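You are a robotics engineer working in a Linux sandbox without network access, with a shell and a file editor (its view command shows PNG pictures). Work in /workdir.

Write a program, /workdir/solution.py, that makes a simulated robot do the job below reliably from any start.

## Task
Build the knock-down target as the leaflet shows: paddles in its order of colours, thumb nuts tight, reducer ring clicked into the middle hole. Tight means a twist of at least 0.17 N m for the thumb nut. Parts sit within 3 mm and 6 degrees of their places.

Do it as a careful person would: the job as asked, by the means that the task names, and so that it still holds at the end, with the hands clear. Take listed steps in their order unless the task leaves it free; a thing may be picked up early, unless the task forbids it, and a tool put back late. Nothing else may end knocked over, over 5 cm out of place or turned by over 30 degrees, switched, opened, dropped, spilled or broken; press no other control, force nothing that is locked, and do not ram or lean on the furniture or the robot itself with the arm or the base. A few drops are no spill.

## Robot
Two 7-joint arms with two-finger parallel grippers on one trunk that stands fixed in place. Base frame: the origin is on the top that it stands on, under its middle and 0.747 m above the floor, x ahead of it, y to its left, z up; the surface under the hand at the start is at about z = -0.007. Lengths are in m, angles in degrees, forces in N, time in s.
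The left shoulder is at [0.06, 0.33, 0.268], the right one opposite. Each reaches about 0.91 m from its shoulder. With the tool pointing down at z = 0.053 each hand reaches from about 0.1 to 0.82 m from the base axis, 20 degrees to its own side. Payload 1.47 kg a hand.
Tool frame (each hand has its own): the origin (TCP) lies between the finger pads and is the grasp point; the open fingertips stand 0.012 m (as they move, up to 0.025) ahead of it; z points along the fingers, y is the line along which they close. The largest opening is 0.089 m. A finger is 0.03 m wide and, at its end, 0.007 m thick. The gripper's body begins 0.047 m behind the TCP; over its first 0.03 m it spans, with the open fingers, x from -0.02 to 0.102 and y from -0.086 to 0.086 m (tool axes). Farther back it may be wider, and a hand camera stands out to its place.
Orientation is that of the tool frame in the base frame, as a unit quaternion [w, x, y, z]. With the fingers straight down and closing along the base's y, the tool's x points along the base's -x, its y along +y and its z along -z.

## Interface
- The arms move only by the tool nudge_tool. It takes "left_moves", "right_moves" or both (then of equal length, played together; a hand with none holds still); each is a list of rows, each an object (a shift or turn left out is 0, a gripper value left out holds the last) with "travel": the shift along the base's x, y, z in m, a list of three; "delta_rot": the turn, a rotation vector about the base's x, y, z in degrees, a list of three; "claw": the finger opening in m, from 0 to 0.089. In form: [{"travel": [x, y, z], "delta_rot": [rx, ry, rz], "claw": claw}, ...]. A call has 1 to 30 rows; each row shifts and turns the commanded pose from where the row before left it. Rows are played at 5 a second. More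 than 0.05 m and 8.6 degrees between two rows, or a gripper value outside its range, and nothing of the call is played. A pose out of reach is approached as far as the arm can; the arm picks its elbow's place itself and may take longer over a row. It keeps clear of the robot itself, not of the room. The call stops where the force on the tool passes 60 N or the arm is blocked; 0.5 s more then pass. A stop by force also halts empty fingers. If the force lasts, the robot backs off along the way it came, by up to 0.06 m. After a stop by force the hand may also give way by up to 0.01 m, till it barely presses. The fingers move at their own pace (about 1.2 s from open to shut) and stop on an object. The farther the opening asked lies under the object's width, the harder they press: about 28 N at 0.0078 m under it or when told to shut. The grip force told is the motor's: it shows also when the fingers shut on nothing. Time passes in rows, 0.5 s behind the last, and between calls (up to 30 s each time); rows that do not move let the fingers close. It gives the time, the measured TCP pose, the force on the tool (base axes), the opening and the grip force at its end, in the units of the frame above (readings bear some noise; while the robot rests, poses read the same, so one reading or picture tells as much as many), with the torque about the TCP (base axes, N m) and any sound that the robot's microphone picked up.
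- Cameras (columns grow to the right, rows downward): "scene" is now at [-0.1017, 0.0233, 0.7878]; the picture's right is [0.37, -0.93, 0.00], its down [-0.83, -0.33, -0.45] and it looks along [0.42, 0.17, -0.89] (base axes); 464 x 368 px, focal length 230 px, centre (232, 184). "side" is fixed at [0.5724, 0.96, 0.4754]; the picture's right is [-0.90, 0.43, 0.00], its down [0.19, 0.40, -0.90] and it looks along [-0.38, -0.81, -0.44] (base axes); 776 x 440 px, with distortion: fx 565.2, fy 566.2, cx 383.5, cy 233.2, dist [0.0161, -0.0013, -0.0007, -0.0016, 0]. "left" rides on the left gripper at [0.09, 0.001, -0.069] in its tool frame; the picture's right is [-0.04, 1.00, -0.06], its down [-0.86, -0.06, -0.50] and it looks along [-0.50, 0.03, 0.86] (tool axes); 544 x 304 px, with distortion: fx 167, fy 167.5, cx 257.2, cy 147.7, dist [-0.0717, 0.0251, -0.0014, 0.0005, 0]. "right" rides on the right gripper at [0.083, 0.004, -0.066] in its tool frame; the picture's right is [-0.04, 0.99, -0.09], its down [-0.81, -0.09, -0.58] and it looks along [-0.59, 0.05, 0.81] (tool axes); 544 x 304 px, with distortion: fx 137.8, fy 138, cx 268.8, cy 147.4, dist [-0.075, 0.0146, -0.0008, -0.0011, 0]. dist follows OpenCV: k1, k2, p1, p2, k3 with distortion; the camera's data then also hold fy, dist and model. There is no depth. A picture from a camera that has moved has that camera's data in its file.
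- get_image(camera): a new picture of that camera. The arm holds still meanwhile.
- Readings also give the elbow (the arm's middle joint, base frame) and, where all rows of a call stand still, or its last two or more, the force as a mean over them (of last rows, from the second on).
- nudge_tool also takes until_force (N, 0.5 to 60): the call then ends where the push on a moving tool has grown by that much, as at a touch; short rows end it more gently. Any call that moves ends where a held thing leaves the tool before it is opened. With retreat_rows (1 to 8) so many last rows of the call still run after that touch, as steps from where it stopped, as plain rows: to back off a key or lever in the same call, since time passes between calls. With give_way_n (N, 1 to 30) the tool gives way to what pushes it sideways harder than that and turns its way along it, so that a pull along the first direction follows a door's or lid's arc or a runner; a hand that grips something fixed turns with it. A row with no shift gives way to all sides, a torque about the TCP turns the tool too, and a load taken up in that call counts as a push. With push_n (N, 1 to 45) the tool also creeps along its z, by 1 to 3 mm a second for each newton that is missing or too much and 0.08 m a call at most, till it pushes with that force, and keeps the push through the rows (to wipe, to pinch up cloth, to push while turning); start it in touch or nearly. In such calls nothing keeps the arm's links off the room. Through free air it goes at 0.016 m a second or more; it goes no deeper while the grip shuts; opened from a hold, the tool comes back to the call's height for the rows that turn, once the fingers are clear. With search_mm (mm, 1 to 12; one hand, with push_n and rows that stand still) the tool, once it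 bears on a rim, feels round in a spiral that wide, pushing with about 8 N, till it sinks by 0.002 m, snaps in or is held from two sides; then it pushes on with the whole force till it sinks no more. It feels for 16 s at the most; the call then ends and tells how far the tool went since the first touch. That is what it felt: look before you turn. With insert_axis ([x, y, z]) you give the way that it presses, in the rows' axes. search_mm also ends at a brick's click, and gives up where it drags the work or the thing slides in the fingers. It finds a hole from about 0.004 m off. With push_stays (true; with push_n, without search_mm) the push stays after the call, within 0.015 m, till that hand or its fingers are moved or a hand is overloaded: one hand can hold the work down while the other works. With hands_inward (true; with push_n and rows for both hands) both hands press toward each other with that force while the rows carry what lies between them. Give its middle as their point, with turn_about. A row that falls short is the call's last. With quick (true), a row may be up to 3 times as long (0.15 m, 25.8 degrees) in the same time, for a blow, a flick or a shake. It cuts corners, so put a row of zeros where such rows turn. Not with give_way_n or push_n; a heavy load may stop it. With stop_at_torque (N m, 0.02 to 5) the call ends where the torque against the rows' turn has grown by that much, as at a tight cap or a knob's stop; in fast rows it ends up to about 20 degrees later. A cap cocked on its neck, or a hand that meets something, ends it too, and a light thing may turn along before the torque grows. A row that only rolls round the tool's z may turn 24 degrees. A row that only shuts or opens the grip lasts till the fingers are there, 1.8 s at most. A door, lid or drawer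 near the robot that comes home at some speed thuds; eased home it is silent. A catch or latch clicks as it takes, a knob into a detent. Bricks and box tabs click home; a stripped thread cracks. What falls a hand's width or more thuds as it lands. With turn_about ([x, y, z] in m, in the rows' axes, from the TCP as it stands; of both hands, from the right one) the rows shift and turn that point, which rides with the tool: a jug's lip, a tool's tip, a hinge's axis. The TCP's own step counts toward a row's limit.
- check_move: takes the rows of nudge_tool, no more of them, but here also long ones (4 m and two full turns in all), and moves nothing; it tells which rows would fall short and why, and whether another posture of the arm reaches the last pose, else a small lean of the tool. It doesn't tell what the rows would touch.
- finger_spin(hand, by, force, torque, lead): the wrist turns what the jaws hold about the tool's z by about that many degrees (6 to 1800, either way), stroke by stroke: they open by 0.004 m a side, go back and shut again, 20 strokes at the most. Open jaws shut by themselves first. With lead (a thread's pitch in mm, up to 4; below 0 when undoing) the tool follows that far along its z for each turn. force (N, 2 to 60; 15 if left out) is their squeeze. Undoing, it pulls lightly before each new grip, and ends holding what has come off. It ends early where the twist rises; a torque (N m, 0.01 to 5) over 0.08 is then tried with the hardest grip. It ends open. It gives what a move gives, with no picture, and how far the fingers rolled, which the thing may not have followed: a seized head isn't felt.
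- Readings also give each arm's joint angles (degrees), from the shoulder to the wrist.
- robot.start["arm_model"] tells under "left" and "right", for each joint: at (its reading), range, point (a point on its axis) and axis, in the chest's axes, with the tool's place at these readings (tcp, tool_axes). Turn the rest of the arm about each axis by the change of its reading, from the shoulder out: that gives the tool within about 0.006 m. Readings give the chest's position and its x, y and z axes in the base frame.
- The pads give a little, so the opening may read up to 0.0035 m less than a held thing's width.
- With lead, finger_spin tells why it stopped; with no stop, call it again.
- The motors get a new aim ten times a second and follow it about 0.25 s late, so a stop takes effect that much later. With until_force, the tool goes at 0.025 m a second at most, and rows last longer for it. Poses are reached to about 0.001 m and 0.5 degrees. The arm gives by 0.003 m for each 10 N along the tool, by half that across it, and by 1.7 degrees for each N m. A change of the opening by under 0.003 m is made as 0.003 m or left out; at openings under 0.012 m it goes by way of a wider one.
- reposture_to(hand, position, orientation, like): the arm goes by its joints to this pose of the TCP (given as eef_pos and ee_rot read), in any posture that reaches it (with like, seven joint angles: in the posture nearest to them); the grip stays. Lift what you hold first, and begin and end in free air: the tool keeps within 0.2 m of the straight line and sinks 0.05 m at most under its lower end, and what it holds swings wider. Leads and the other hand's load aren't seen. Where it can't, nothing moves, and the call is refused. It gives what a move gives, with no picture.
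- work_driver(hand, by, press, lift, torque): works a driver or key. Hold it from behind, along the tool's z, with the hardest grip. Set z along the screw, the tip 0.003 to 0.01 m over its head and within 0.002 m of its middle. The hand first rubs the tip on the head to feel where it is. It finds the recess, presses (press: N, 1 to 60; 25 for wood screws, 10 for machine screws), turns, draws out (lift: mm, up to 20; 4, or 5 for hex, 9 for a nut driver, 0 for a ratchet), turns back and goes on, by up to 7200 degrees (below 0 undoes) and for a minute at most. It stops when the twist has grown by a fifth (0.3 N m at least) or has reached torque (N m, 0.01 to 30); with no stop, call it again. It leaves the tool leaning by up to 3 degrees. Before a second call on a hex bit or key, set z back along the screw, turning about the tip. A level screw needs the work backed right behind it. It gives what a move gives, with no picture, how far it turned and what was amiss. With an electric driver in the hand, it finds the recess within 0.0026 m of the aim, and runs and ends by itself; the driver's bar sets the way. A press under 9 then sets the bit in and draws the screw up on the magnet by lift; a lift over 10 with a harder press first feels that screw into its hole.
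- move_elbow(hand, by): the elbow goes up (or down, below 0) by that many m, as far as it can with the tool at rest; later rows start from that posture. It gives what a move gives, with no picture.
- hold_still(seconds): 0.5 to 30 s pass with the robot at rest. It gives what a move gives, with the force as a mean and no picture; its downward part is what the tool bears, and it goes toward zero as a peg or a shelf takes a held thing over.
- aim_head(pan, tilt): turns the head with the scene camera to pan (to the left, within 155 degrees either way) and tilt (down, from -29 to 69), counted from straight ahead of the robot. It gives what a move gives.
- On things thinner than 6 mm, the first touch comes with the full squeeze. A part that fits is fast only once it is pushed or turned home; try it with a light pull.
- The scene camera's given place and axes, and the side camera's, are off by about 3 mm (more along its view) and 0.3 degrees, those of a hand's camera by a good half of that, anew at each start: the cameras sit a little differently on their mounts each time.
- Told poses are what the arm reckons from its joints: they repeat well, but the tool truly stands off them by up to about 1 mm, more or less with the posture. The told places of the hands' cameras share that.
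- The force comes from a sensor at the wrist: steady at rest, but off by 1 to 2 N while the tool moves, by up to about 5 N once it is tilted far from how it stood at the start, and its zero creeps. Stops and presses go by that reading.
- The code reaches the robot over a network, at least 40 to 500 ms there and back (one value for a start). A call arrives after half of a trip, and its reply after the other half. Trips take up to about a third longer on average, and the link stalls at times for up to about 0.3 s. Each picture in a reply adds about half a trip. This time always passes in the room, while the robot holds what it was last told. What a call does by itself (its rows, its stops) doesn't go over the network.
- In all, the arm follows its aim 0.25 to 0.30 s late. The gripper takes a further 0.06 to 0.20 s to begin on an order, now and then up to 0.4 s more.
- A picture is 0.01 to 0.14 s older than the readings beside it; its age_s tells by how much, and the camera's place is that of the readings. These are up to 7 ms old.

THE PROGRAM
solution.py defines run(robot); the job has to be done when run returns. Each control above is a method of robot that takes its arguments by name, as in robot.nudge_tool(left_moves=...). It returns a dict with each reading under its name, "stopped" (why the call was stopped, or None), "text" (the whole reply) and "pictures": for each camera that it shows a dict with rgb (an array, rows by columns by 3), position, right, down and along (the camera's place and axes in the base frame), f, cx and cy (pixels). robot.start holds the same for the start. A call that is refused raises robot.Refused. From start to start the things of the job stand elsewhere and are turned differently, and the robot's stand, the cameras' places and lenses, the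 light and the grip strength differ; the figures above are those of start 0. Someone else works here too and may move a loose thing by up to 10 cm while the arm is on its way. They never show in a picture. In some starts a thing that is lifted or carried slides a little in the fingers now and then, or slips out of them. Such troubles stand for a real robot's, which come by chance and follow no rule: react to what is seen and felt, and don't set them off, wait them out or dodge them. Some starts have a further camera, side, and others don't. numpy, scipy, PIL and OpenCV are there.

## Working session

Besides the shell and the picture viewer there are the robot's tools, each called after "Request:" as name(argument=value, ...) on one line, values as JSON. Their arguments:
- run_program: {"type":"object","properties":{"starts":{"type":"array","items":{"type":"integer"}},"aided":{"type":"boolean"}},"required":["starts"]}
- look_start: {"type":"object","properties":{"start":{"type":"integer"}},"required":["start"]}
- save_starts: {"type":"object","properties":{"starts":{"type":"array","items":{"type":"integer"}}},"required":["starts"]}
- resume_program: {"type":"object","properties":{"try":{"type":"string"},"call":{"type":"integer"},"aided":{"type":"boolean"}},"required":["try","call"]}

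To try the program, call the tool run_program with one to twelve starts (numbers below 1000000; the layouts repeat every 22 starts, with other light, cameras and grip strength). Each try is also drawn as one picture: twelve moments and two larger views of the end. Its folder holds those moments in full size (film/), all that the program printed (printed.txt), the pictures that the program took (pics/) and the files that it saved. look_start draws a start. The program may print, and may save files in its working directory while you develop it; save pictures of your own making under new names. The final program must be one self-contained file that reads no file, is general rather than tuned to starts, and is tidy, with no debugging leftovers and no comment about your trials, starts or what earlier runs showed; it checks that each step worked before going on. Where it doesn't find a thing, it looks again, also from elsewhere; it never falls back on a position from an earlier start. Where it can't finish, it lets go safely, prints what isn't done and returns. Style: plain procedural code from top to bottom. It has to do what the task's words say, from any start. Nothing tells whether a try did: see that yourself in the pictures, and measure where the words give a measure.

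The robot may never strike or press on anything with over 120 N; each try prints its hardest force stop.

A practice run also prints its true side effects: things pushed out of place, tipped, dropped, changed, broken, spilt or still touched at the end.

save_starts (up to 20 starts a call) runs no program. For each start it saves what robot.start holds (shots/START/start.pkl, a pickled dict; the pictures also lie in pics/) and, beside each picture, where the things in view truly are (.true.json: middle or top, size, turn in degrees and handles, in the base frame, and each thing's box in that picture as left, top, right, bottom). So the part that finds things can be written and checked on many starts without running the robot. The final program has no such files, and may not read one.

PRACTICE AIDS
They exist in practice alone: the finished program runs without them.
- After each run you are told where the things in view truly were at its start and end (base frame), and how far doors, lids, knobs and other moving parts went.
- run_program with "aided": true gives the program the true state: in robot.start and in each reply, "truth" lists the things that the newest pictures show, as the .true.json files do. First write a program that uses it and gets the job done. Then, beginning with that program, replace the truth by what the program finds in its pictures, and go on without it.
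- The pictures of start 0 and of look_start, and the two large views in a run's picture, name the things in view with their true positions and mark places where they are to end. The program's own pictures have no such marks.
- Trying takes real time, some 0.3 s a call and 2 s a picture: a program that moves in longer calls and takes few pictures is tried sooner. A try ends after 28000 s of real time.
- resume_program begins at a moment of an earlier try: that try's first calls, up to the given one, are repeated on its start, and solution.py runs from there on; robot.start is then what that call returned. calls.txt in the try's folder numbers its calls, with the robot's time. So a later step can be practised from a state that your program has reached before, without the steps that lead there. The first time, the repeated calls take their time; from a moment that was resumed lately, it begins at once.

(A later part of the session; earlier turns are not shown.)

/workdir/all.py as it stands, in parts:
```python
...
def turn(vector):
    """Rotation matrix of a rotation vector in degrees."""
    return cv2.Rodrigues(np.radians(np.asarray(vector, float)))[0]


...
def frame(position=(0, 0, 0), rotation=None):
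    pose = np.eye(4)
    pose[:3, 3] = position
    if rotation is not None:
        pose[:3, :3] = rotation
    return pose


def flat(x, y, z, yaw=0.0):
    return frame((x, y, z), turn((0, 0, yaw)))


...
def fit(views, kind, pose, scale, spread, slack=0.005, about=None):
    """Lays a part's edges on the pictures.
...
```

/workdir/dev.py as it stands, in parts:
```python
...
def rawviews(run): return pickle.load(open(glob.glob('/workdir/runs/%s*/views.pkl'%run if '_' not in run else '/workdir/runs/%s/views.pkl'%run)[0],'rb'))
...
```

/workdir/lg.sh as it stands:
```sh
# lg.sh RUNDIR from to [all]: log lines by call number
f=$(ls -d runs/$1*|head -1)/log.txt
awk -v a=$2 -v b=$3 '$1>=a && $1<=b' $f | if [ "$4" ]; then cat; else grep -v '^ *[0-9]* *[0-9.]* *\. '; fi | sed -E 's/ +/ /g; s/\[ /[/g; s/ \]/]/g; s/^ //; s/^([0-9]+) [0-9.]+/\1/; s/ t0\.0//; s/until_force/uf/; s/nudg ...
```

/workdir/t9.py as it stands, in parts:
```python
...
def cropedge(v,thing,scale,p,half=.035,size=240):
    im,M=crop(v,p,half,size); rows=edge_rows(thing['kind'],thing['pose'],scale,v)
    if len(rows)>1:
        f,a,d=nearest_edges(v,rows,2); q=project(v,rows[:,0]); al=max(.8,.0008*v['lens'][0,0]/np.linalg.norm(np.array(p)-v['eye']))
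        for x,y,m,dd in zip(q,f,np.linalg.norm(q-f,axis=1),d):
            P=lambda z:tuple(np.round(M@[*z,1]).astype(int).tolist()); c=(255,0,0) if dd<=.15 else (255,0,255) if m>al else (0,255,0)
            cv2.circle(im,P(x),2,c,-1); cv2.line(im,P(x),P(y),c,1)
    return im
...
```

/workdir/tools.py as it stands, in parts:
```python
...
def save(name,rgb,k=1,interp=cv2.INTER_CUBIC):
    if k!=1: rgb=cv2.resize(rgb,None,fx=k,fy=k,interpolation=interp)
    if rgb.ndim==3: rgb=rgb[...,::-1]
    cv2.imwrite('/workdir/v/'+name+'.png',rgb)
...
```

```bash
cd /workdir; cat > fl.sh <<'E'
# fl.sh RUN [from to]: compact flip/stray events
W=400 sh lg.sh $1 ${2:-0} ${3:-99999} | grep -E 'DROP|FAKE|right_way|!!!|find_stray|= plan|side_pl|Traceback|Error' | grep -vE 'plan .*[0-9] release .*t0.0 w.*checks [0-9]+XX' | sed -E 's/ z\[[^]]*\]//; s/TRUE/T/; s/right_way_up/up/; s/find_strays/FS/; s/([0-9]{2,})\.[0-9]?/\1/g; s/ = / /; s/grasp //; s/release/>/; s/merit //; s/checks /c/' | awk '{if ($0 ~ /plan (left|right) \[[^]]*\] y[-0-9.]* > .* t0.0 w/ && p !~ /side_pl|plan None|FS/) next; p=$0; print}' | cut -c1-${W:-110}
E
sh fl.sh 027_start64; echo; sh fl.sh 027_start84
```

```text
114 up True T [423 324] y168 t0
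114 FAKE FLIP
153 side_places 5
170 plan None c35
180 plan left [422 323 29] y75 > [160 80 29] y15 t0.0 w25 c3
190 DROP nut 0.10451527161951846
191 !!! carry the nut slipped out of the fingers
242 up True T [424 373] y78 t174
285 up True T [415 222] y174 t0
298 DROP nut 0.49231682408614275
299 !!! carry the nut slipped out of the fingers
347 FS [[316 269 18] y-161 t27 0.55 True T [318 269] y165 t38]
370 FS [[318 268 19] y-174 t44 0.60 True T [318 269] y165 t38]
376 plan right [308 267 43] y-174 t14 > [151 74 32] y35 t30 w25 c17
408 up True T [420 151] y-173 t0
449 up True T [162 81] y13 t0
459 DROP nut 0.3961470195465846
460 !!! carry the nut slipped out of the fingers
502 up False T [162 81] y13 t0
531 side_places 5
536 plan right [209 52 24] y-15 t70 > [171 68 30] y-45 t20 w25 c29
562 plan right [147 92 30] y135 t25 > [160 61 26] y90 t65 w25 c8
594 up True T [161 81] y-23 t0
630 up True T [248 81] y-40 t0
640 DROP nut 0.8862756417219925
641 !!! carry the nut slipped out of the fingers
682 up True T [248 81] y-40 t0
718 up True 
718 FAKE FLIP
736 side_places 5
741 plan right [409 -170 25] y165 t65 > [263 -20 30] y180 t25 w35 c18
752 DROP ring 0.8031600800640193
753 !!! carry the ring slipped out of the fingers
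795 up True 
806 !!! do_step END OF TEST

114 !!! up the nut is not felt where it is seen
165 up True T [450 347] y167 t0
165 FAKE FLIP
191 side_places 5
201 plan left [433 356 26] y-30 t65 > [180 81 30] y-90 t25 w23 c22
217 DROP nut 0.6435742784518593
218 !!! carry the nut slipped out of the fingers
269 up True T [435 194] y-174 t0
308 up True T [428 127] y-173 t0
318 DROP nut 0.1410827018840507
319 !!! carry the nut slipped out of the fingers
365 !!! up the nut is not felt where it is seen
412 FS []
435 FS [[230 187 10] y-171 t90 0.38 True T [231 189] y-45 t90]
445 plan None c10
487 side_places 5
492 plan right [232 178 31] y98 > [171 100 32] y-0.0 t0.0 w15 c38
515 plan right [180 117 30] y90 t20 > [161 104 24] y-15 t70 w23 c5
547 up True T [430 183] y-165 t0
588 up True T [180 101] y7.0 t0
625 up True T [273 111] y2.0 t0
635 DROP nut 0.011156870438427391
636 !!! carry the nut slipped out of the fingers
670 plan None c1
675 plan left [444 67 32] y-105 t30 > [161 104 32] y-15 t30 w23 c3
683 !!! pick the fingers did not get hold of the nut
735 FS [[441 50 8.1] y-120 t90 0.48 True T [273 111] y2.0 t0]
758 FS [[442 50 6.1] y-117 t90 0.44 True T [273 111] y2.0 t0]
781 FS [[440 51 7.1] y-96 t90 0.50 True T [273 111] y2.0 t0]
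791 plan None c15
817 side_places 5
826 plan None c19
826 !!! lay_out no hand can take the nut as it lies
877 FS [[440 46 8.7] y-99 t90 0.51 True T [273 111] y2.0 t0]
900 FS [[440 47 7.6] y-10 0.75 None T [273 111] y2.0 t0]
923 FS [[442 49 8.1] y-146 t90 0.49 True T [273 111] y2.0 t0]
933 plan None c15
938 plan left [430 47 32] y4.5 t30 > [171 94 32] y34 t30 w23 c3
971 up False T [273 111] y2.0 t0
1004 side_places 5
1011 plan right [160 103 26] y-10 t65 > [193 86 30] y-45 t25 w23 c31
1034 plan right [166 113 30] y135 t25 > [161 105 26] y-15 t65 w23 c5
1067 up True T [273 111] y2.0 t0
1105 up True 
1105 FAKE FLIP
1131 side_places 5
1136 plan right [386 -79 26] y-15 t65 > [192 87 30] y-45 t25 w32 c26
1147 DROP ring 0.9609396724919282
1148 !!! carry the ring slipped out of the fingers
1185 !!! up the ring is no longer where it was seen
1233 FS [[187 91 15] y136 t90 0.96 True ]
1241 plan right [198 80 29] y-43 t20 > [166 103 24] y-13 t70 w32 c10
1268 side_places 5
1273 plan right [187 91 35] y-43 > [180 100 36] y90 t0.0 w32 c28
1296 plan right [180 116 30] y90 t20 > [166 103 24] y-15 t70 w32 c5
1315 side_places 5
1320 plan right [180 100 36] y-0.0 > [180 100 36] y-0.0 t0.0 w17 c20
1343 plan right [180 116 30] y90 t20 > [166 103 24] y-15 t70 w32 c5
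1362 side_places 5
1367 plan right [180 100 36] y-0.0 > [180 100 36] y-0.0 t0.0 w17 c20
1389 plan right [180 116 30] y90 t20 > [166 103 24] y-15 t70 w32 c5
1408 side_places 5
1413 plan right [180 100 36] y-0.0 > [180 100 36] y-0.0 t0.0 w17 c20
1436 plan right [180 116 30] y90 t20 > [166 103 24] y-15 t70 w32 c5
1455 side_places 5
1460 plan right [180 100 36] y-0.0 > [180 100 36] y-0.0 t0.0 w17 c20
1482 plan right [180 116 30] y90 t20 > [166 103 24] y-15 t70 w32 c5
1501 side_places 5
1506 plan right [180 100 36] y-0.0 > [180 100 36] y-0.0 t0.0 w17 c20
1528 plan right [180 116 30] y90 t20 > [166 103 24] y-15 t70 w32 c5
1547 side_places 5
1552 plan right [180 100 36] y-0.0 > [180 100 36] y-0.0 t0.0 w17 c20
1574 plan right [180 116 30] y90 t20 > [166 103 24] y-15 t70 w32 c5
1593 side_places 5
1598 plan right [180 100 36] y-0.0 > [180 100 36] y-0.0 t0.0 w17 c20
1621 plan right [180 116 30] y90 t20 > [166 103 24] y-15 t70 w32 c5
1640 side_places 5
1645 plan right [180 100 36] y-0.0 > [180 100 36] y-0.0 t0.0 w17 c20
1667 plan right [180 116 30] y90 t20 > [166 103 24] y-15 t70 w32 c5
1686 side_places 5
1691 plan right [180 100 36] y-0.0 > [180 100 36] y-0.0 t0.0 w17 c20
1706 !!! do_step no hand can bring the ring to its place
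1754 FS [[179 101 15] y-88 t90 0.83 True ]
1762 plan right [179 117 29] y91 t20 > [166 103 24] y-13 t70 w32 c11
1794 up True 
1805 !!! do_step END OF TEST
```

```bash
cd /workdir && for s in 64 72 78 84 85 86; do grep -B3 'right_way_up' runs/027_start$s/log.txt | grep -E '= touch' | awk '{printf "%s ",$NF}'; echo; done; for s in 78 85 86; do echo == $s; W=90 sh fl.sh 027_start$s | grep -v -E 'side_pl|DROP'; done
```

```text
0.3 -2.3 0.4 0.0 0.2 -3.7 0.5 0.3 0.2 0.3 0.6 
0.0 0.2 -0.2 -0.1 0.0 0.0 -3.9 -0.1 0.0 0.1 
0.0 0.0 -0.0 2.9 -0.0 0.2 -3.7 -0.0 0.3 -0.1 
-11.7 0.1 0.0 0.1 -11.7 0.1 -0.1 0.0 -3.7 0.0 0.3 0.3 
0.3 -0.1 -0.1 -4.1 -0.4 0.2 -0.5 -0.3 0.1 
0.5 0.5 -0.2 -0.2 -0.1 -4.1 -4.1 0.0 0.3 0.1 0.1 
== 78
114 up True T [377 310] y-139 t0
114 FAKE FLIP
159 plan right [377 289 26] y90 t65 > [126 -73 30] y-135 t25 w23 c24
171 !!! carry the nut slipped out of the fingers
217 up True T [371 232] y-123 t0
258 up True T [392 154] y-179 t0
272 !!! carry the nut slipped out of the fingers
315 up True T [349 119] y-125 t156
372 up True T [415 264] y14 t180
383 !!! carry the nut slipped out of the fingers
425 up True T [415 264] y14 t180
466 up False T [415 264] y14 t180
514 plan right [395 259 26] y15 t65 > [126 -73 30] y-135 t25 w23 c27
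526 !!! carry the nut slipped out of the fingers
568 up True T [389 148] y148 t0
605 up True 
605 FAKE FLIP
631 plan right [417 -111 24] y165 t70 > [123 -60 30] y180 t20 w32 c21
643 !!! carry the ring slipped out of the fingers
686 up True 
697 !!! do_step END OF TEST
== 85
114 up True T [433 259] y164 t0
114 FAKE FLIP
161 plan left [432 240 26] y90 t65 > [141 -80 30] y-180 t25 w24 c33
185 plan left [178 -80 30] y0.0 t25 > [150 -63 26] y-60 t65 w24 c5
217 up True T [423 186] y-178 t0
258 up True T [425 119] y-178 t0
298 up False T [160 -80] y-128 t180
336 plan right [178 -80 26] y180 t65 > [141 -80 30] y180 t25 w24 c33
348 !!! carry the nut slipped out of the fingers
396 FS [[215 -49 10] y-71 t90 0.57 True T [216 -49] y-159 t90]
419 FS [[215 -49 11] y-64 t90 0.53 True T [216 -49] y-159 t90]
442 FS [[215 -49 11] y115 t90 0.53 True T [216 -49] y-159 t90]
465 FS [[498 241 11] y7.7 t90 0.39 True T [370 278] y-173 t0]
471 plan right [221 -67 29] y-71 t25 > [142 -85 26] y18 t65 w24 c24
503 up True T [160 -81] y-4.0 t0
539 up True T [282 54] y-18 t0
550 !!! carry the nut slipped out of the fingers
598 FS [[393 80 16] y88 t90 0.45 True T [282 54] y-18 t0]
621 FS [[392 75 15] y76 t90 0.52 True T [282 54] y-18 t0]
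644 FS [[499 231 11] y-0.1 t90 0.38 True T [370 278] y-174 t0]
650 plan right [401 92 34] y83 t28 > [142 -85 26] y16 t65 w24 c19
679 !!! up the nut is no longer where it was seen
726 FS [[162 -78 11] y18 t90 0.41 True T [282 54] y-18 t0]
749 FS [[163 -77 13] y-154 t90 0.46 True T [282 54] y-18 t0]
772 FS [[498 193 11] y3.8 t90 0.38 True T [370 278] y-174 t0]
795 FS [[499 204 10] y13 t90 0.42 True T [370 278] y-174 t0]
818 FS [[498 198 9.8] y0.5 t90 0.45 True T [370 278] y-174 t0]
825 plan right [146 -85 32] y-154 t25 > [178 -81 26] y175 t65 w24 c29
860 plan right [163 -77 34] y-64 > [160 -80 32] y90 t0.0 w16 c31
868 !!! pick the fingers did not get hold of the nut
916 FS [[164 -78 12] y26 t90 0.41 True T [282 54] y-18 t0]
939 FS [[162 -80 13] y-138 t90 0.40 True T [282 54] y-18 t0]
962 FS [[499 243 11] y2.7 t90 0.42 True T [370 278] y-174 t0]
985 FS []
992 plan right [180 -70 30] y26 t25 > [178 -81 26] y176 t65 w24 c24
1025 up True T [282 54] y-18 t0
1061 up True 
1061 FAKE FLIP
1102 plan right [304 -110 25] y-15 t65 > [142 -80 30] y-180 t25 w34 c36
1114 !!! carry the ring slipped out of the fingers
1160 up True 
1171 !!! do_step END OF TEST
== 86
114 up True T [423 324] y169 t0
114 FAKE FLIP
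174 plan None c39
184 plan left [422 324 29] y75 > [160 80 29] y15 t0.0 w25 c3
196 !!! carry the nut slipped out of the fingers
247 up True T [415 222] y174 t0
290 up True T [215 325] y142 t0
326 up True T [420 151] y-173 t0
364 up True T [420 151] y-173 t0
375 !!! carry the nut slipped out of the fingers
423 FS [[385 96 12] y-23 t90 0.35 True T [388 95] y52 t90]
446 FS [[385 89 9.4] y-132 t75 0.32 True T [388 95] y52 t90]
469 FS [[385 97 13] y-22 t73 0.31 True T [388 95] y52 t90]
492 FS [[388 94 8.3] y-158 0.27 None T [388 95] y52 t90]
515 FS []
524 plan right [401 88 30] y-23 t25 > [152 63 26] y66 t65 w25 c32
556 up False T [161 81] y134 t180
614 plan right [156 64 26] y81 t65 > [262 -20 30] y-180 t25 w25 c53
620 !!! pick the fingers did not get hold of the nut
669 FS [[160 78 9.4] y-83 t90 0.44 True T [161 81] y134 t180]
692 FS [[160 81 8.3] y-150 0.83 None T [161 81] y134 t180]
698 plan right [160 81 29] y134 > [359 77 78] y102 t0.0 w25 c13
709 up False T [161 81] y134 t180
753 plan right [150 67 26] y59 t65 > [262 -20 30] y180 t25 w25 c39
776 plan right [297 -20 30] y0.0 t25 > [264 -29 26] y30 t65 w25 c5
808 up True T [280 -19] y-37 t0
846 up True 
846 FAKE FLIP
869 plan right [387 -154 25] y-30 t65 > [263 -20 30] y-180 t25 w35 c18
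876 !!! pick the fingers did not get hold of the ring
917 up True 
928 !!! carry the ring slipped out of the fingers
969 up True 
981 !!! do_step END OF TEST
```

```bash
cd /workdir && W=170 sh lg.sh 027_start86 615 620 all;  W=170 sh lg.sh 027_start86 871 876 all; cat > t20.py <<'E'
from t9 import *
rows=[]
for run,a,b,p,yaw in (('027_start85',374,396,(.216,-.049),-71),('027_start85',704,726,(.1625,-.0775),22),('027_start86',401,423,(.387,.095),-30),('027_start84',413,435,(.231,.188),-171)):
    R=rawviews(run); V=[lv(run,i) for i,r in enumerate(R) if a<r['n']<=b][-5:]; s=V[0]['job'].scale
    rs=[fit(V,'nut',flat(*p,.012*s,yaw+d)@frame(rotation=turn((0,90,0)))@frame((0,0,-.008*s)),s,(.004,.004,.001,0,0,6)) for d in range(0,360,15)]
    print(np.array([r['support'] for r in rs])); r=max(rs,key=lambda r:r['support'])
    rows.append(np.hstack([cropedge(v,r,s,(*p,.012),.028,220) for v in V]))
save('a',np.vstack(rows))
E
python3 t20.py
```

```text
615 . r 1 [309.4 192.9 189.7] y64.3 t0.1 F [-0.4, -0.9, -1.6] M [0.13, -0.08, -0.01] g 0.0699 0.1 E-1/52 
616 . r 11 [156. 64. 111.4] y81.7 t65.2 F [0.0, -1.0, -1.9] M [0.31, -0.04, 0.0] g 0.0699 0.1 E-28/27 
618 = look #79
618 = fit nut sup 0.92 d [0.4 -1.5 0.] r[0. -0. -0.] at [159.8 81. 16.5] y66.3 TRUE [161. 81.] y134.0 t180 z[-0.006, 0.011]
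619 . r 1 [156.4 64.2 111.3] y81.8 t65.1 F [0.0, -1.0, -1.9] M [0.31, -0.04, -0.01] g 0.0549 0.1 E-28/27 
620 . r 14 uf: 6 [157.6 63.3 98.9] y86.5 t65.4 F [-0.2, -0.8, -2.0] M [0.31, -0.05, -0.03] g 0.0549 0.0 E-25/18 the right forearm leant on something, up to 77 N hardest p
620 !!! pick the fingers did not get hold of the nut
620 > back_off
871 . r 20 [387.8 -155.2 111.4] y-30.4 t64.9 F [-0.7, -0.1, -0.7] M [-0.04, -0.12, 0.06] g 0.0697 0.1 E4/56 hardest press of base, trunk or arm so far: 75 N
873 = look #107
873 = fit ring sup 0.81 d [2.5 0.6 0.] r[0. 0. -0.] at [401.4 -160.6 18.4] y-0.0 
874 . r 1 [387.7 -155. 111.4] y-30.0 t64.9 F [-0.7, 0.0, -0.5] M [-0.03, -0.11, 0.06] g 0.0645 0.1 E4/56 hardest press of base, trunk or arm so far: 75 N
875 . r 14 uf: 6 [390.5 -154.2 46.4] y-29.9 t65.0 F [-0.2, -0.1, 2.4] M [-0.13, -0.04, 0.07] g 0.0645 0.0 E7/53 hardest press of base, trunk or arm so far: 75 N
876 . r 7 uf: 6 [390.8 -153.9 46.3] y-29.8 t64.9 F [-0.8, 0.1, 0.8] M [-0.06, -0.08, 0.04] g 0.0647 0.3 E7/53 hardest press of base, trunk or arm so far: 75 N
876 !!! pick the fingers did not get hold of the ring
876 > back_off
[0.57 0.51 0.36 0.34 0.32 0.24 0.33 0.33 0.3  0.36 0.38 0.42 0.37 0.42 0.34 0.32 0.26 0.27 0.29 0.27 0.28 0.36 0.41 0.45]
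[0.41 0.27 0.32 0.25 0.22 0.21 0.31 0.31 0.36 0.33 0.38 0.44 0.38 0.31 0.33 0.27 0.2  0.29 0.29 0.35 0.39 0.33 0.38 0.44]
[0.31 0.31 0.24 0.27 0.25 0.24 0.22 0.22 0.28 0.28 0.29 0.43 0.42 0.26 0.23 0.26 0.22 0.26 0.26 0.25 0.26 0.29 0.27 0.28]
[0.36 0.32 0.52 0.55 0.4  0.36 0.27 0.28 0.28 0.27 0.34 0.31 0.35 0.35 0.4  0.36 0.35 0.3  0.27 0.4  0.31 0.25 0.29 0.37]
```

View /workdir/v/a.png

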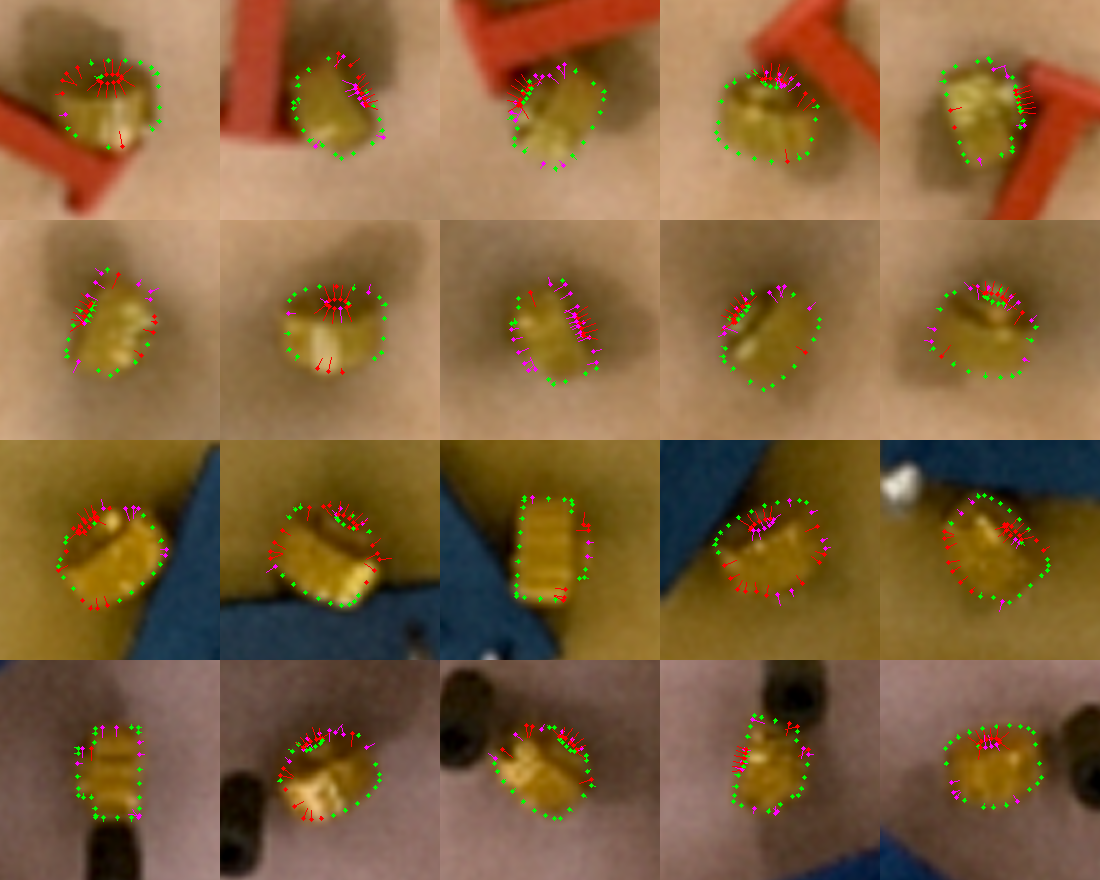

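```bash
cd /workdir && grep -l 'leant\|hardest press' runs/*/log.txt; grep -h 'leant' runs/02[4-7]*/log.txt | sed -E 's/ +/ /g' | cut -c1-260; cat > el.py <<'E'
import re,glob,sys,numpy as np
for f in sorted(sum([glob.glob('runs/%s*/log.txt'%a) for a in sys.argv[1:]],[])):
    last=-99; out=[]
    for l in open(f):
        m=re.search(r'^ *(\d+) .*\. (nudge|repos|move_) ([lr]) .*?\[([-\d. ]+)\] y([-\d.]+) t([\d.]+).* E(-?\d+)/(-?\d+)',l)
        if not m: continue
        n=int(m[1]); p=np.array(m[4].split(),float); y,t,es,ez=map(float,m.group(5,6,7,8)); a=p[:2]-[60,330 if m[3]=='l' else -330]
        roll=(y-np.degrees(np.arctan2(a[1],a[0]))+180)%360-180
        if ez<38 and n>20:
            w=np.linalg.norm(a-240*np.sin(np.radians(t))*np.array([np.cos(np.radians(y)),np.sin(np.radians(y))]))
            row=(ez,'%s %d %s %s r%.0f roll%.0f t%.0f w%.0f E%.0f/%.0f'%(f[5:-8],n,m[3],p.round(),np.linalg.norm(a),roll,t,w,es,ez))
            if n-last<12: out[-1]=min(out[-1],row)
            else: out.append(row)
            last=n
    for r in out[:7]: print(r[1])
E
python3 el.py 026 027;  W=170 sh lg.sh 027_start85 862 868 all
```

```text
runs/019_start0/log.txt
runs/020_start0/log.txt
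runs/023_start35/log.txt
runs/027_start86/log.txt
 620 971.4 . nudge r 14 {'until_force': 6} [157.6 63.3 98.9] y86.5 t65.4 F [-0.2, -0.8, -2.0] M [0.31, -0.05, -0.03] g 0.0549 0.0 E-25/18 the right forearm leant on something, up to 77 N hardest press of base, trunk or arm so far: 75 N stops so far: 1 stopped 
026_start63 146 l [308. 254.  68.] r259 roll19 t0 w258 E28/34
026_start64 361 r [392. 302. 132.] r713 roll-20 t0 w711 E0/35
026_start65 539 r [326. 175. 190.] r571 roll0 t0 w570 E-20/37
026_start71 173 r [411. 298. 112.] r719 roll74 t0 w719 E0/30
026_start83 428 r [200. 328. 130.] r673 roll-63 t20 w639 E-3/32
027_start72 161 l [438. 245.  26.] r387 roll88 t65 w438 E-28/35
027_start72 4872 r [142.  85.  25.] r423 roll-94 t70 w494 E-6/35
027_start72 5626 r [321. 167. 190.] r561 roll3 t2 w552 E1/36
027_start78 166 r [377. 291.  26.] r697 roll27 t65 w512 E-22/27
027_start78 274 r [364. 321. 123.] r718 roll-86 t0 w718 E0/30
027_start78 530 r [295. 201. 186.] r581 roll6 t6 w554 E-0/34
027_start78 638 r [ 417. -111.   25.] r419 roll134 t70 w598 E-8/37
027_start85 168 l [434. 241.  26.] r384 roll104 t65 w484 E-28/33
027_start85 669 r [322. 162. 189.] r557 roll-0 t2 w551 E-0/35
027_start85 1117 r [323. 158. 188.] r554 roll1 t1 w552 E-0/34
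027_start86 197 l [211. 252. 115.] r170 roll66 t0 w169 E17/37
027_start86 620 r [158.  63.  99.] r405 roll10 t65 w195 E-25/18
027_start86 760 r [151.  66.  26.] r407 roll-18 t65 w210 E26/34
862 . r 16 [163.4 -77.9 119.2] y-64.3 t0.3 F [-1.2, -0.1, -0.1] M [0.06, -0.17, -0.02] g 0.0697 0.1 E2/55 
864 = look #125
864 = fit nut sup 0.55 d [1. -0.1 0.] r[-0. -0. -2.] at [171.4 -74.5 13.9] y-156.5 t90.0 TRUE [282. 54.] y-18.0 t0 z[0.049, 0.065]
865 . r 1 [163.5 -77.6 119.2] y-64.2 t0.3 F [-1.3, -0.4, -0.2] M [0.09, -0.19, -0.01] g 0.0455 0.1 E2/55 
866 . r 13 uf: 6 [163.2 -77.6 54.3] y-64.7 t0.2 F [-1.2, -0.3, 0.1] M [0.08, -0.18, -0.01] g 0.0455 0.1 E2/56 
867 . r 7 uf: 6 [162.9 -77.5 34.5] y-64.7 t0.2 F [-1.5, -0.4, -0.1] M [0.1, -0.22, -0.01] g 0.0455 0.1 E1/57 
868 . r 1 [162.8 -77.5 34.6] y-64.2 t0.4 F [-1.5, -0.5, 0.3] M [0.07, -0.2, -0.01] g 0.02 28.0 E1/57 
868 !!! pick the fingers did not get hold of the nut
868 > back_off
```

```bash
cd /workdir && f(){ W=300 sh lg.sh $1 $2 $3 all | grep -E '^[0-9]+ \. ' | sed -E 's/ F \[.* g / g /; s/TRUE.*//' | cut -c1-100; echo; }; f 026_start63 131 153; f 026_start65 530 541; f 027_start85 161 178;  f 027_start78 159 172; grep -h leant runs/023_start35/log.txt | cut -c1-250; grep -h -B1 '\. move_' runs/026*/log.txt | sed -E 's/ F \[.* g / g /; s/ +/ /g' | head -12
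```

```text
133 . l 1 [322. 169.7 190.] y-31.6 t0.3 g 0.0705 0.0 E-12/53 
134 . l 6 [246.7 3. 112.4] y-5.6 t0.4 g 0.0705 0.1 E-12/54 
137 . l 1 [246. 1.9 112.5] y-5.6 t0.4 g 0.0231 0.1 E-12/54 
138 . l 13 uf: 6 [246.8 1.3 47.3] y-5.7 t0.3 g 0.0231 0.0 E-10/54 
139 . l 7 uf: 6 [247.3 1.7 27.4] y-5.6 t0.4 g 0.0231 0.0 E-11/53 
140 . l 1 [247.4 1.7 27.4] y-5.6 t0.3 g 0.0129 20.5 E-11/53 
141 . l 5 [247.2 1.3 112.7] y-5.6 t0.4 g 0.0129 20.6 E-11/54 
143 . l 22 [310.1 254. 112.7] y2.4 t0.2 g 0.0129 20.3 E28/35 
146 . l 9 uf: 6 [308. 254.4 68.5] y2.4 t0.2 g 0.0129 20.6 E28/34 
147 . l 1 [308.3 254.3 63.8] y2.5 t0.2 g 0.0129 20.3 E28/34 
148 . l 18 uf: 6 [308.9 254.5 48.8] y2.4 t0.2 g 0.0129 20.9 E28/34 
149 . l 1 [308.9 254.5 48.8] y2.5 t0.2 g 0.0207 0.1 E28/34 
150 . l 5 [308.6 255.1 138.6] y2.5 t0.3 g 0.0207 0.1 E28/35 
153 . l 4 [308.9 254.9 249.4] y2.5 t0.2 g 0.0207 0.1 E27/38 

530 . r 5 [218.6 95.2 115.5] y109.4 t27.9 g 0.0158 19.3 E1/52 
531 . r 1 [218.4 95.5 123.4] y109.4 t27.8 g 0.0158 19.3 E1/52 
533 . r 27 [138.2 103.8 123.7] y-10.7 t62.1 g 0.0158 19.4 E-8/44 
534 . r 15 uf: 6 [137.5 104.6 50.3] y-10.4 t61.9 g 0.0158 19.5 E-8/40 
535 . r 14 uf: 5 [138. 104.8 39.2] y-10.5 t62.1 g 0.0158 19.1 E-7/39 
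536 . r 1 [138.1 104.8 39.1] y-10.6 t62.2 g 0.0231 0.1 E-7/39 
537 . r 5 [137.7 104.5 129.4] y-10.7 t62.1 g 0.0231 0.0 E-8/44 
538 . r 2 [138.5 104.6 170.1] y-10.6 t62.2 g 0.0231 0.1 E-8/46 
539 . r 17 [326.1 175.4 189.7] y62.5 t0.2 g 0.0231 0.0 E-20/37 
540 . repos r 0 [326.8 176.2 189.8] y62.0 t0.1 g 0.0231 0.0 E-0/52 

162 . l 1 [326.3 165.4 190.1] y-31.7 t0.2 g 0.0699 0.1 E-10/53 
163 . l 24 [432.4 240.7 111.] y90.1 t65.1 g 0.0699 0.1 E-28/37 
166 . l 1 [432.4 240.6 111.] y90.2 t65.0 g 0.034 0.1 E-28/37 
167 . l 13 uf: 6 [434. 241.1 45.8] y90.1 t65.1 g 0.034 0.2 E-28/34 
168 . l 7 uf: 6 [433.5 240.7 26.5] y90.1 t64.9 g 0.034 0.0 E-28/33 
169 . l 1 [433.6 240.7 26.7] y90.1 t64.9 g 0.0237 27.1 E-28/33 
170 . l 5 [434.2 241.3 111.8] y90.1 t64.9 g 0.0237 27.5 E-28/37 
171 . l 1 [434.3 241.3 115.8] y90.0 t65.0 g 0.0237 27.7 E-27/37 
173 . l 30 [318.4 -35.8 104.] y-86.1 t5.8 g 0.0237 27.5 E-1/56 
174 . l 16 [141.2 -79.6 104.6] y179.8 t25.0 g 0.0237 27.2 E-2/56 
175 . l 13 uf: 6 [141.5 -80. 42.8] y179.9 t25.0 g 0.0237 27.0 E-5/54 
176 . l 14 uf: 5 [141.4 -80.6 31.] y179.9 t25.0 g 0.0237 26.7 E-6/54 
177 . l 1 [141.1 -79.6 31.2] y179.9 t25.0 g 0.0315 0.0 E-6/54 
178 . l 5 [141.1 -79.9 121.2] y179.9 t24.8 g 0.0315 0.1 E-1/56 

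160 . r 1 [274.8 222.9 190.1] y69.0 t0.2 g 0.0699 0.0 E-0/51 
161 . r 11 [376.9 289.8 111.] y90.0 t65.2 g 0.0699 0.0 E-21/34 
164 . r 1 [376.9 289.9 111.1] y89.8 t65.2 g 0.0528 0.0 E-21/34 
165 . r 13 uf: 6 [376.5 290.5 45.6] y89.8 t65.2 g 0.0528 0.1 E-22/29 
166 . r 7 uf: 6 [377.2 290.8 26.1] y89.8 t65.2 g 0.0528 0.0 E-22/27 
167 . r 1 [377.5 290.5 26.6] y89.6 t65.1 g 0.0237 24.2 E-22/27 
168 . r 5 [377.4 290.2 111.] y89.2 t65.1 g 0.0237 24.0 E-21/35 
169 . r 1 [377.8 290.2 115.9] y89.2 t65.1 g 0.0237 24.0 E-21/35 
171 . r 14 [343.7 56.9 104.4] y154.9 t21.5 g 0.0356 0.0 E-18/48 
172 . r 1 [343.6 57. 104.3] y154.9 t21.5 g 0.0416 0.1 E-18/48 

 451  606.6         . nudge r 4  [524.8 -92.8 131.7] y127.0 t63.5 F [1.1, 0.3, -1.9] M [0.18, 0.21, 0.15] g 0.0151 22.5 E-27/28 TRUE [513. -74.] y101.0 t173 z[0.093, 0.132] the right wrist leant on something, up to 49 N hardest press of base, trunk o
 453  607.5       . nudge r 3  [527.1 -92.8 132.1] y128.0 t63.9 F [1.3, -0.3, -1.9] M [0.23, 0.2, 0.11] g 0.0151 22.5 E-27/28 TRUE [515. -74.] y102.0 t174 z[0.094, 0.132] the right wrist leant on something, up to 18 N hardest press of base, trunk or 
 455  608.5       . nudge r 3  [535.3 -92.6 138.3] y130.7 t63.9 F [0.3, 1.3, 1.5] M [-0.15, 0.0, 0.23] g 0.0151 22.3 E-26/28 TRUE [523. -74.] y103.0 t173 z[0.1, 0.139] the right forearm leant on something, up to 54 N hardest press of base, trunk or a
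 457  609.3       . nudge r 3  [536.2 -92.4 140.3] y131.3 t63.8 F [0.5, 0.1, 0.8] M [-0.03, 0.06, 0.11] g 0.0151 21.5 E-26/28 TRUE [524. -74.] y103.0 t173 z[0.102, 0.141] the right forearm leant on something, up to 29 N hardest press of base, trunk o
 459  610.7       . nudge r 3  [537.8 -92.  142.8] y132.3 t63.6 F [3.0, 1.3, -8.1] M [0.58, 0.66, 0.35] g 0.0151 22.7 E-26/28 TRUE [525. -74.] y103.0 t173 z[0.104, 0.143] the right forearm leant on something, up to 37 N hardest press of base, trunk o
 461  611.3       . nudge r 3  [537.5 -91.2 145.7] y133.0 t63.7 F [0.4, 0.7, -2.6] M [0.21, 0.18, 0.09] g 0.0151 22.1 E-26/28 TRUE [525. -73.] y104.0 t173 z[0.107, 0.146] the right forearm leant on something, up to 19 N hardest press of base, trunk o
 463  612.2       . nudge r 3  [539.8 -91.4 148.9] y134.2 t63.6 F [0.7, 0.5, -0.7] M [0.04, 0.14, 0.16] g 0.0151 22.1 E-26/28 TRUE [527. -73.] y104.0 t173 z[0.11, 0.149] the right forearm leant on something, up to 40 N hardest press of base, trunk or
 465  612.9       . nudge r 3  [540.1 -90.9 152.7] y135.5 t64.3 F [0.6, 1.3, 1.6] M [-0.13, 0.01, 0.2] g 0.0151 22.0 E-26/28 TRUE [527. -72.] y104.0 t173 z[0.114, 0.153] the right forearm leant on something, up to 53 N hardest press of base, trunk or
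 467  614.6       . nudge r 3  [539.6 -90.8 153.5] y135.5 t64.1 F [1.1, 0.8, 0.7] M [-0.06, 0.06, 0.21] g 0.0151 22.4 E-26/28 TRUE [527. -72.] y104.0 t173 z[0.115, 0.154] the right forearm leant on something, up to 31 N hardest press of base, trunk o
 469  615.5       . nudge r 3  [541.8 -90.1 162.5] y138.3 t64.9 F [1.9, 1.2, -5.7] M [0.41, 0.45, 0.27] g 0.0151 22.4 E-26/28 TRUE [529. -71.] y105.0 t173 z[0.124, 0.163] the right wrist leant on something, up to 60 N hardest press of base, trunk or 
 703 1047.5 . nudge l 9 [287.8 319.1 79.7] y132.5 t0.1 g 0.0336 0.0 E-11/52 
 704 1048.7 . move_ l 0 [287.9 318.9 79.6] y132.2 t0.1 g 0.0336 0.0 E-7/53 left hand out of reach, approached as far as the arm can: row 1
--
 820 1234.4 . nudge l 3 [274.2 112.3 79.2] y89.5 t0.6 g 0.0327 0.0 E-24/44 
 821 1235.7 . move_ l 0 [274.4 112.1 79.4] y89.2 t0.4 g 0.0327 0.2 E-13/54 
--
 941 1424.0 . nudge l 2 [374.7 105. 79.5] y99.8 t0.2 g 0.0327 0.1 E-21/47 
 942 1425.9 . move_ l 0 [374.3 105.5 79.5] y99.5 t0.2 g 0.0327 0.0 E-1/56 
--
 954 1450.3 . nudge l 13 [375.2 105.7 77.6] y99.9 t0.5 g 0.0327 0.0 E-21/47 
 955 1451.8 . move_ l 0 [375. 106.1 77.2] y99.6 t0.7 g 0.0327 0.1 E-7/55 
--
```

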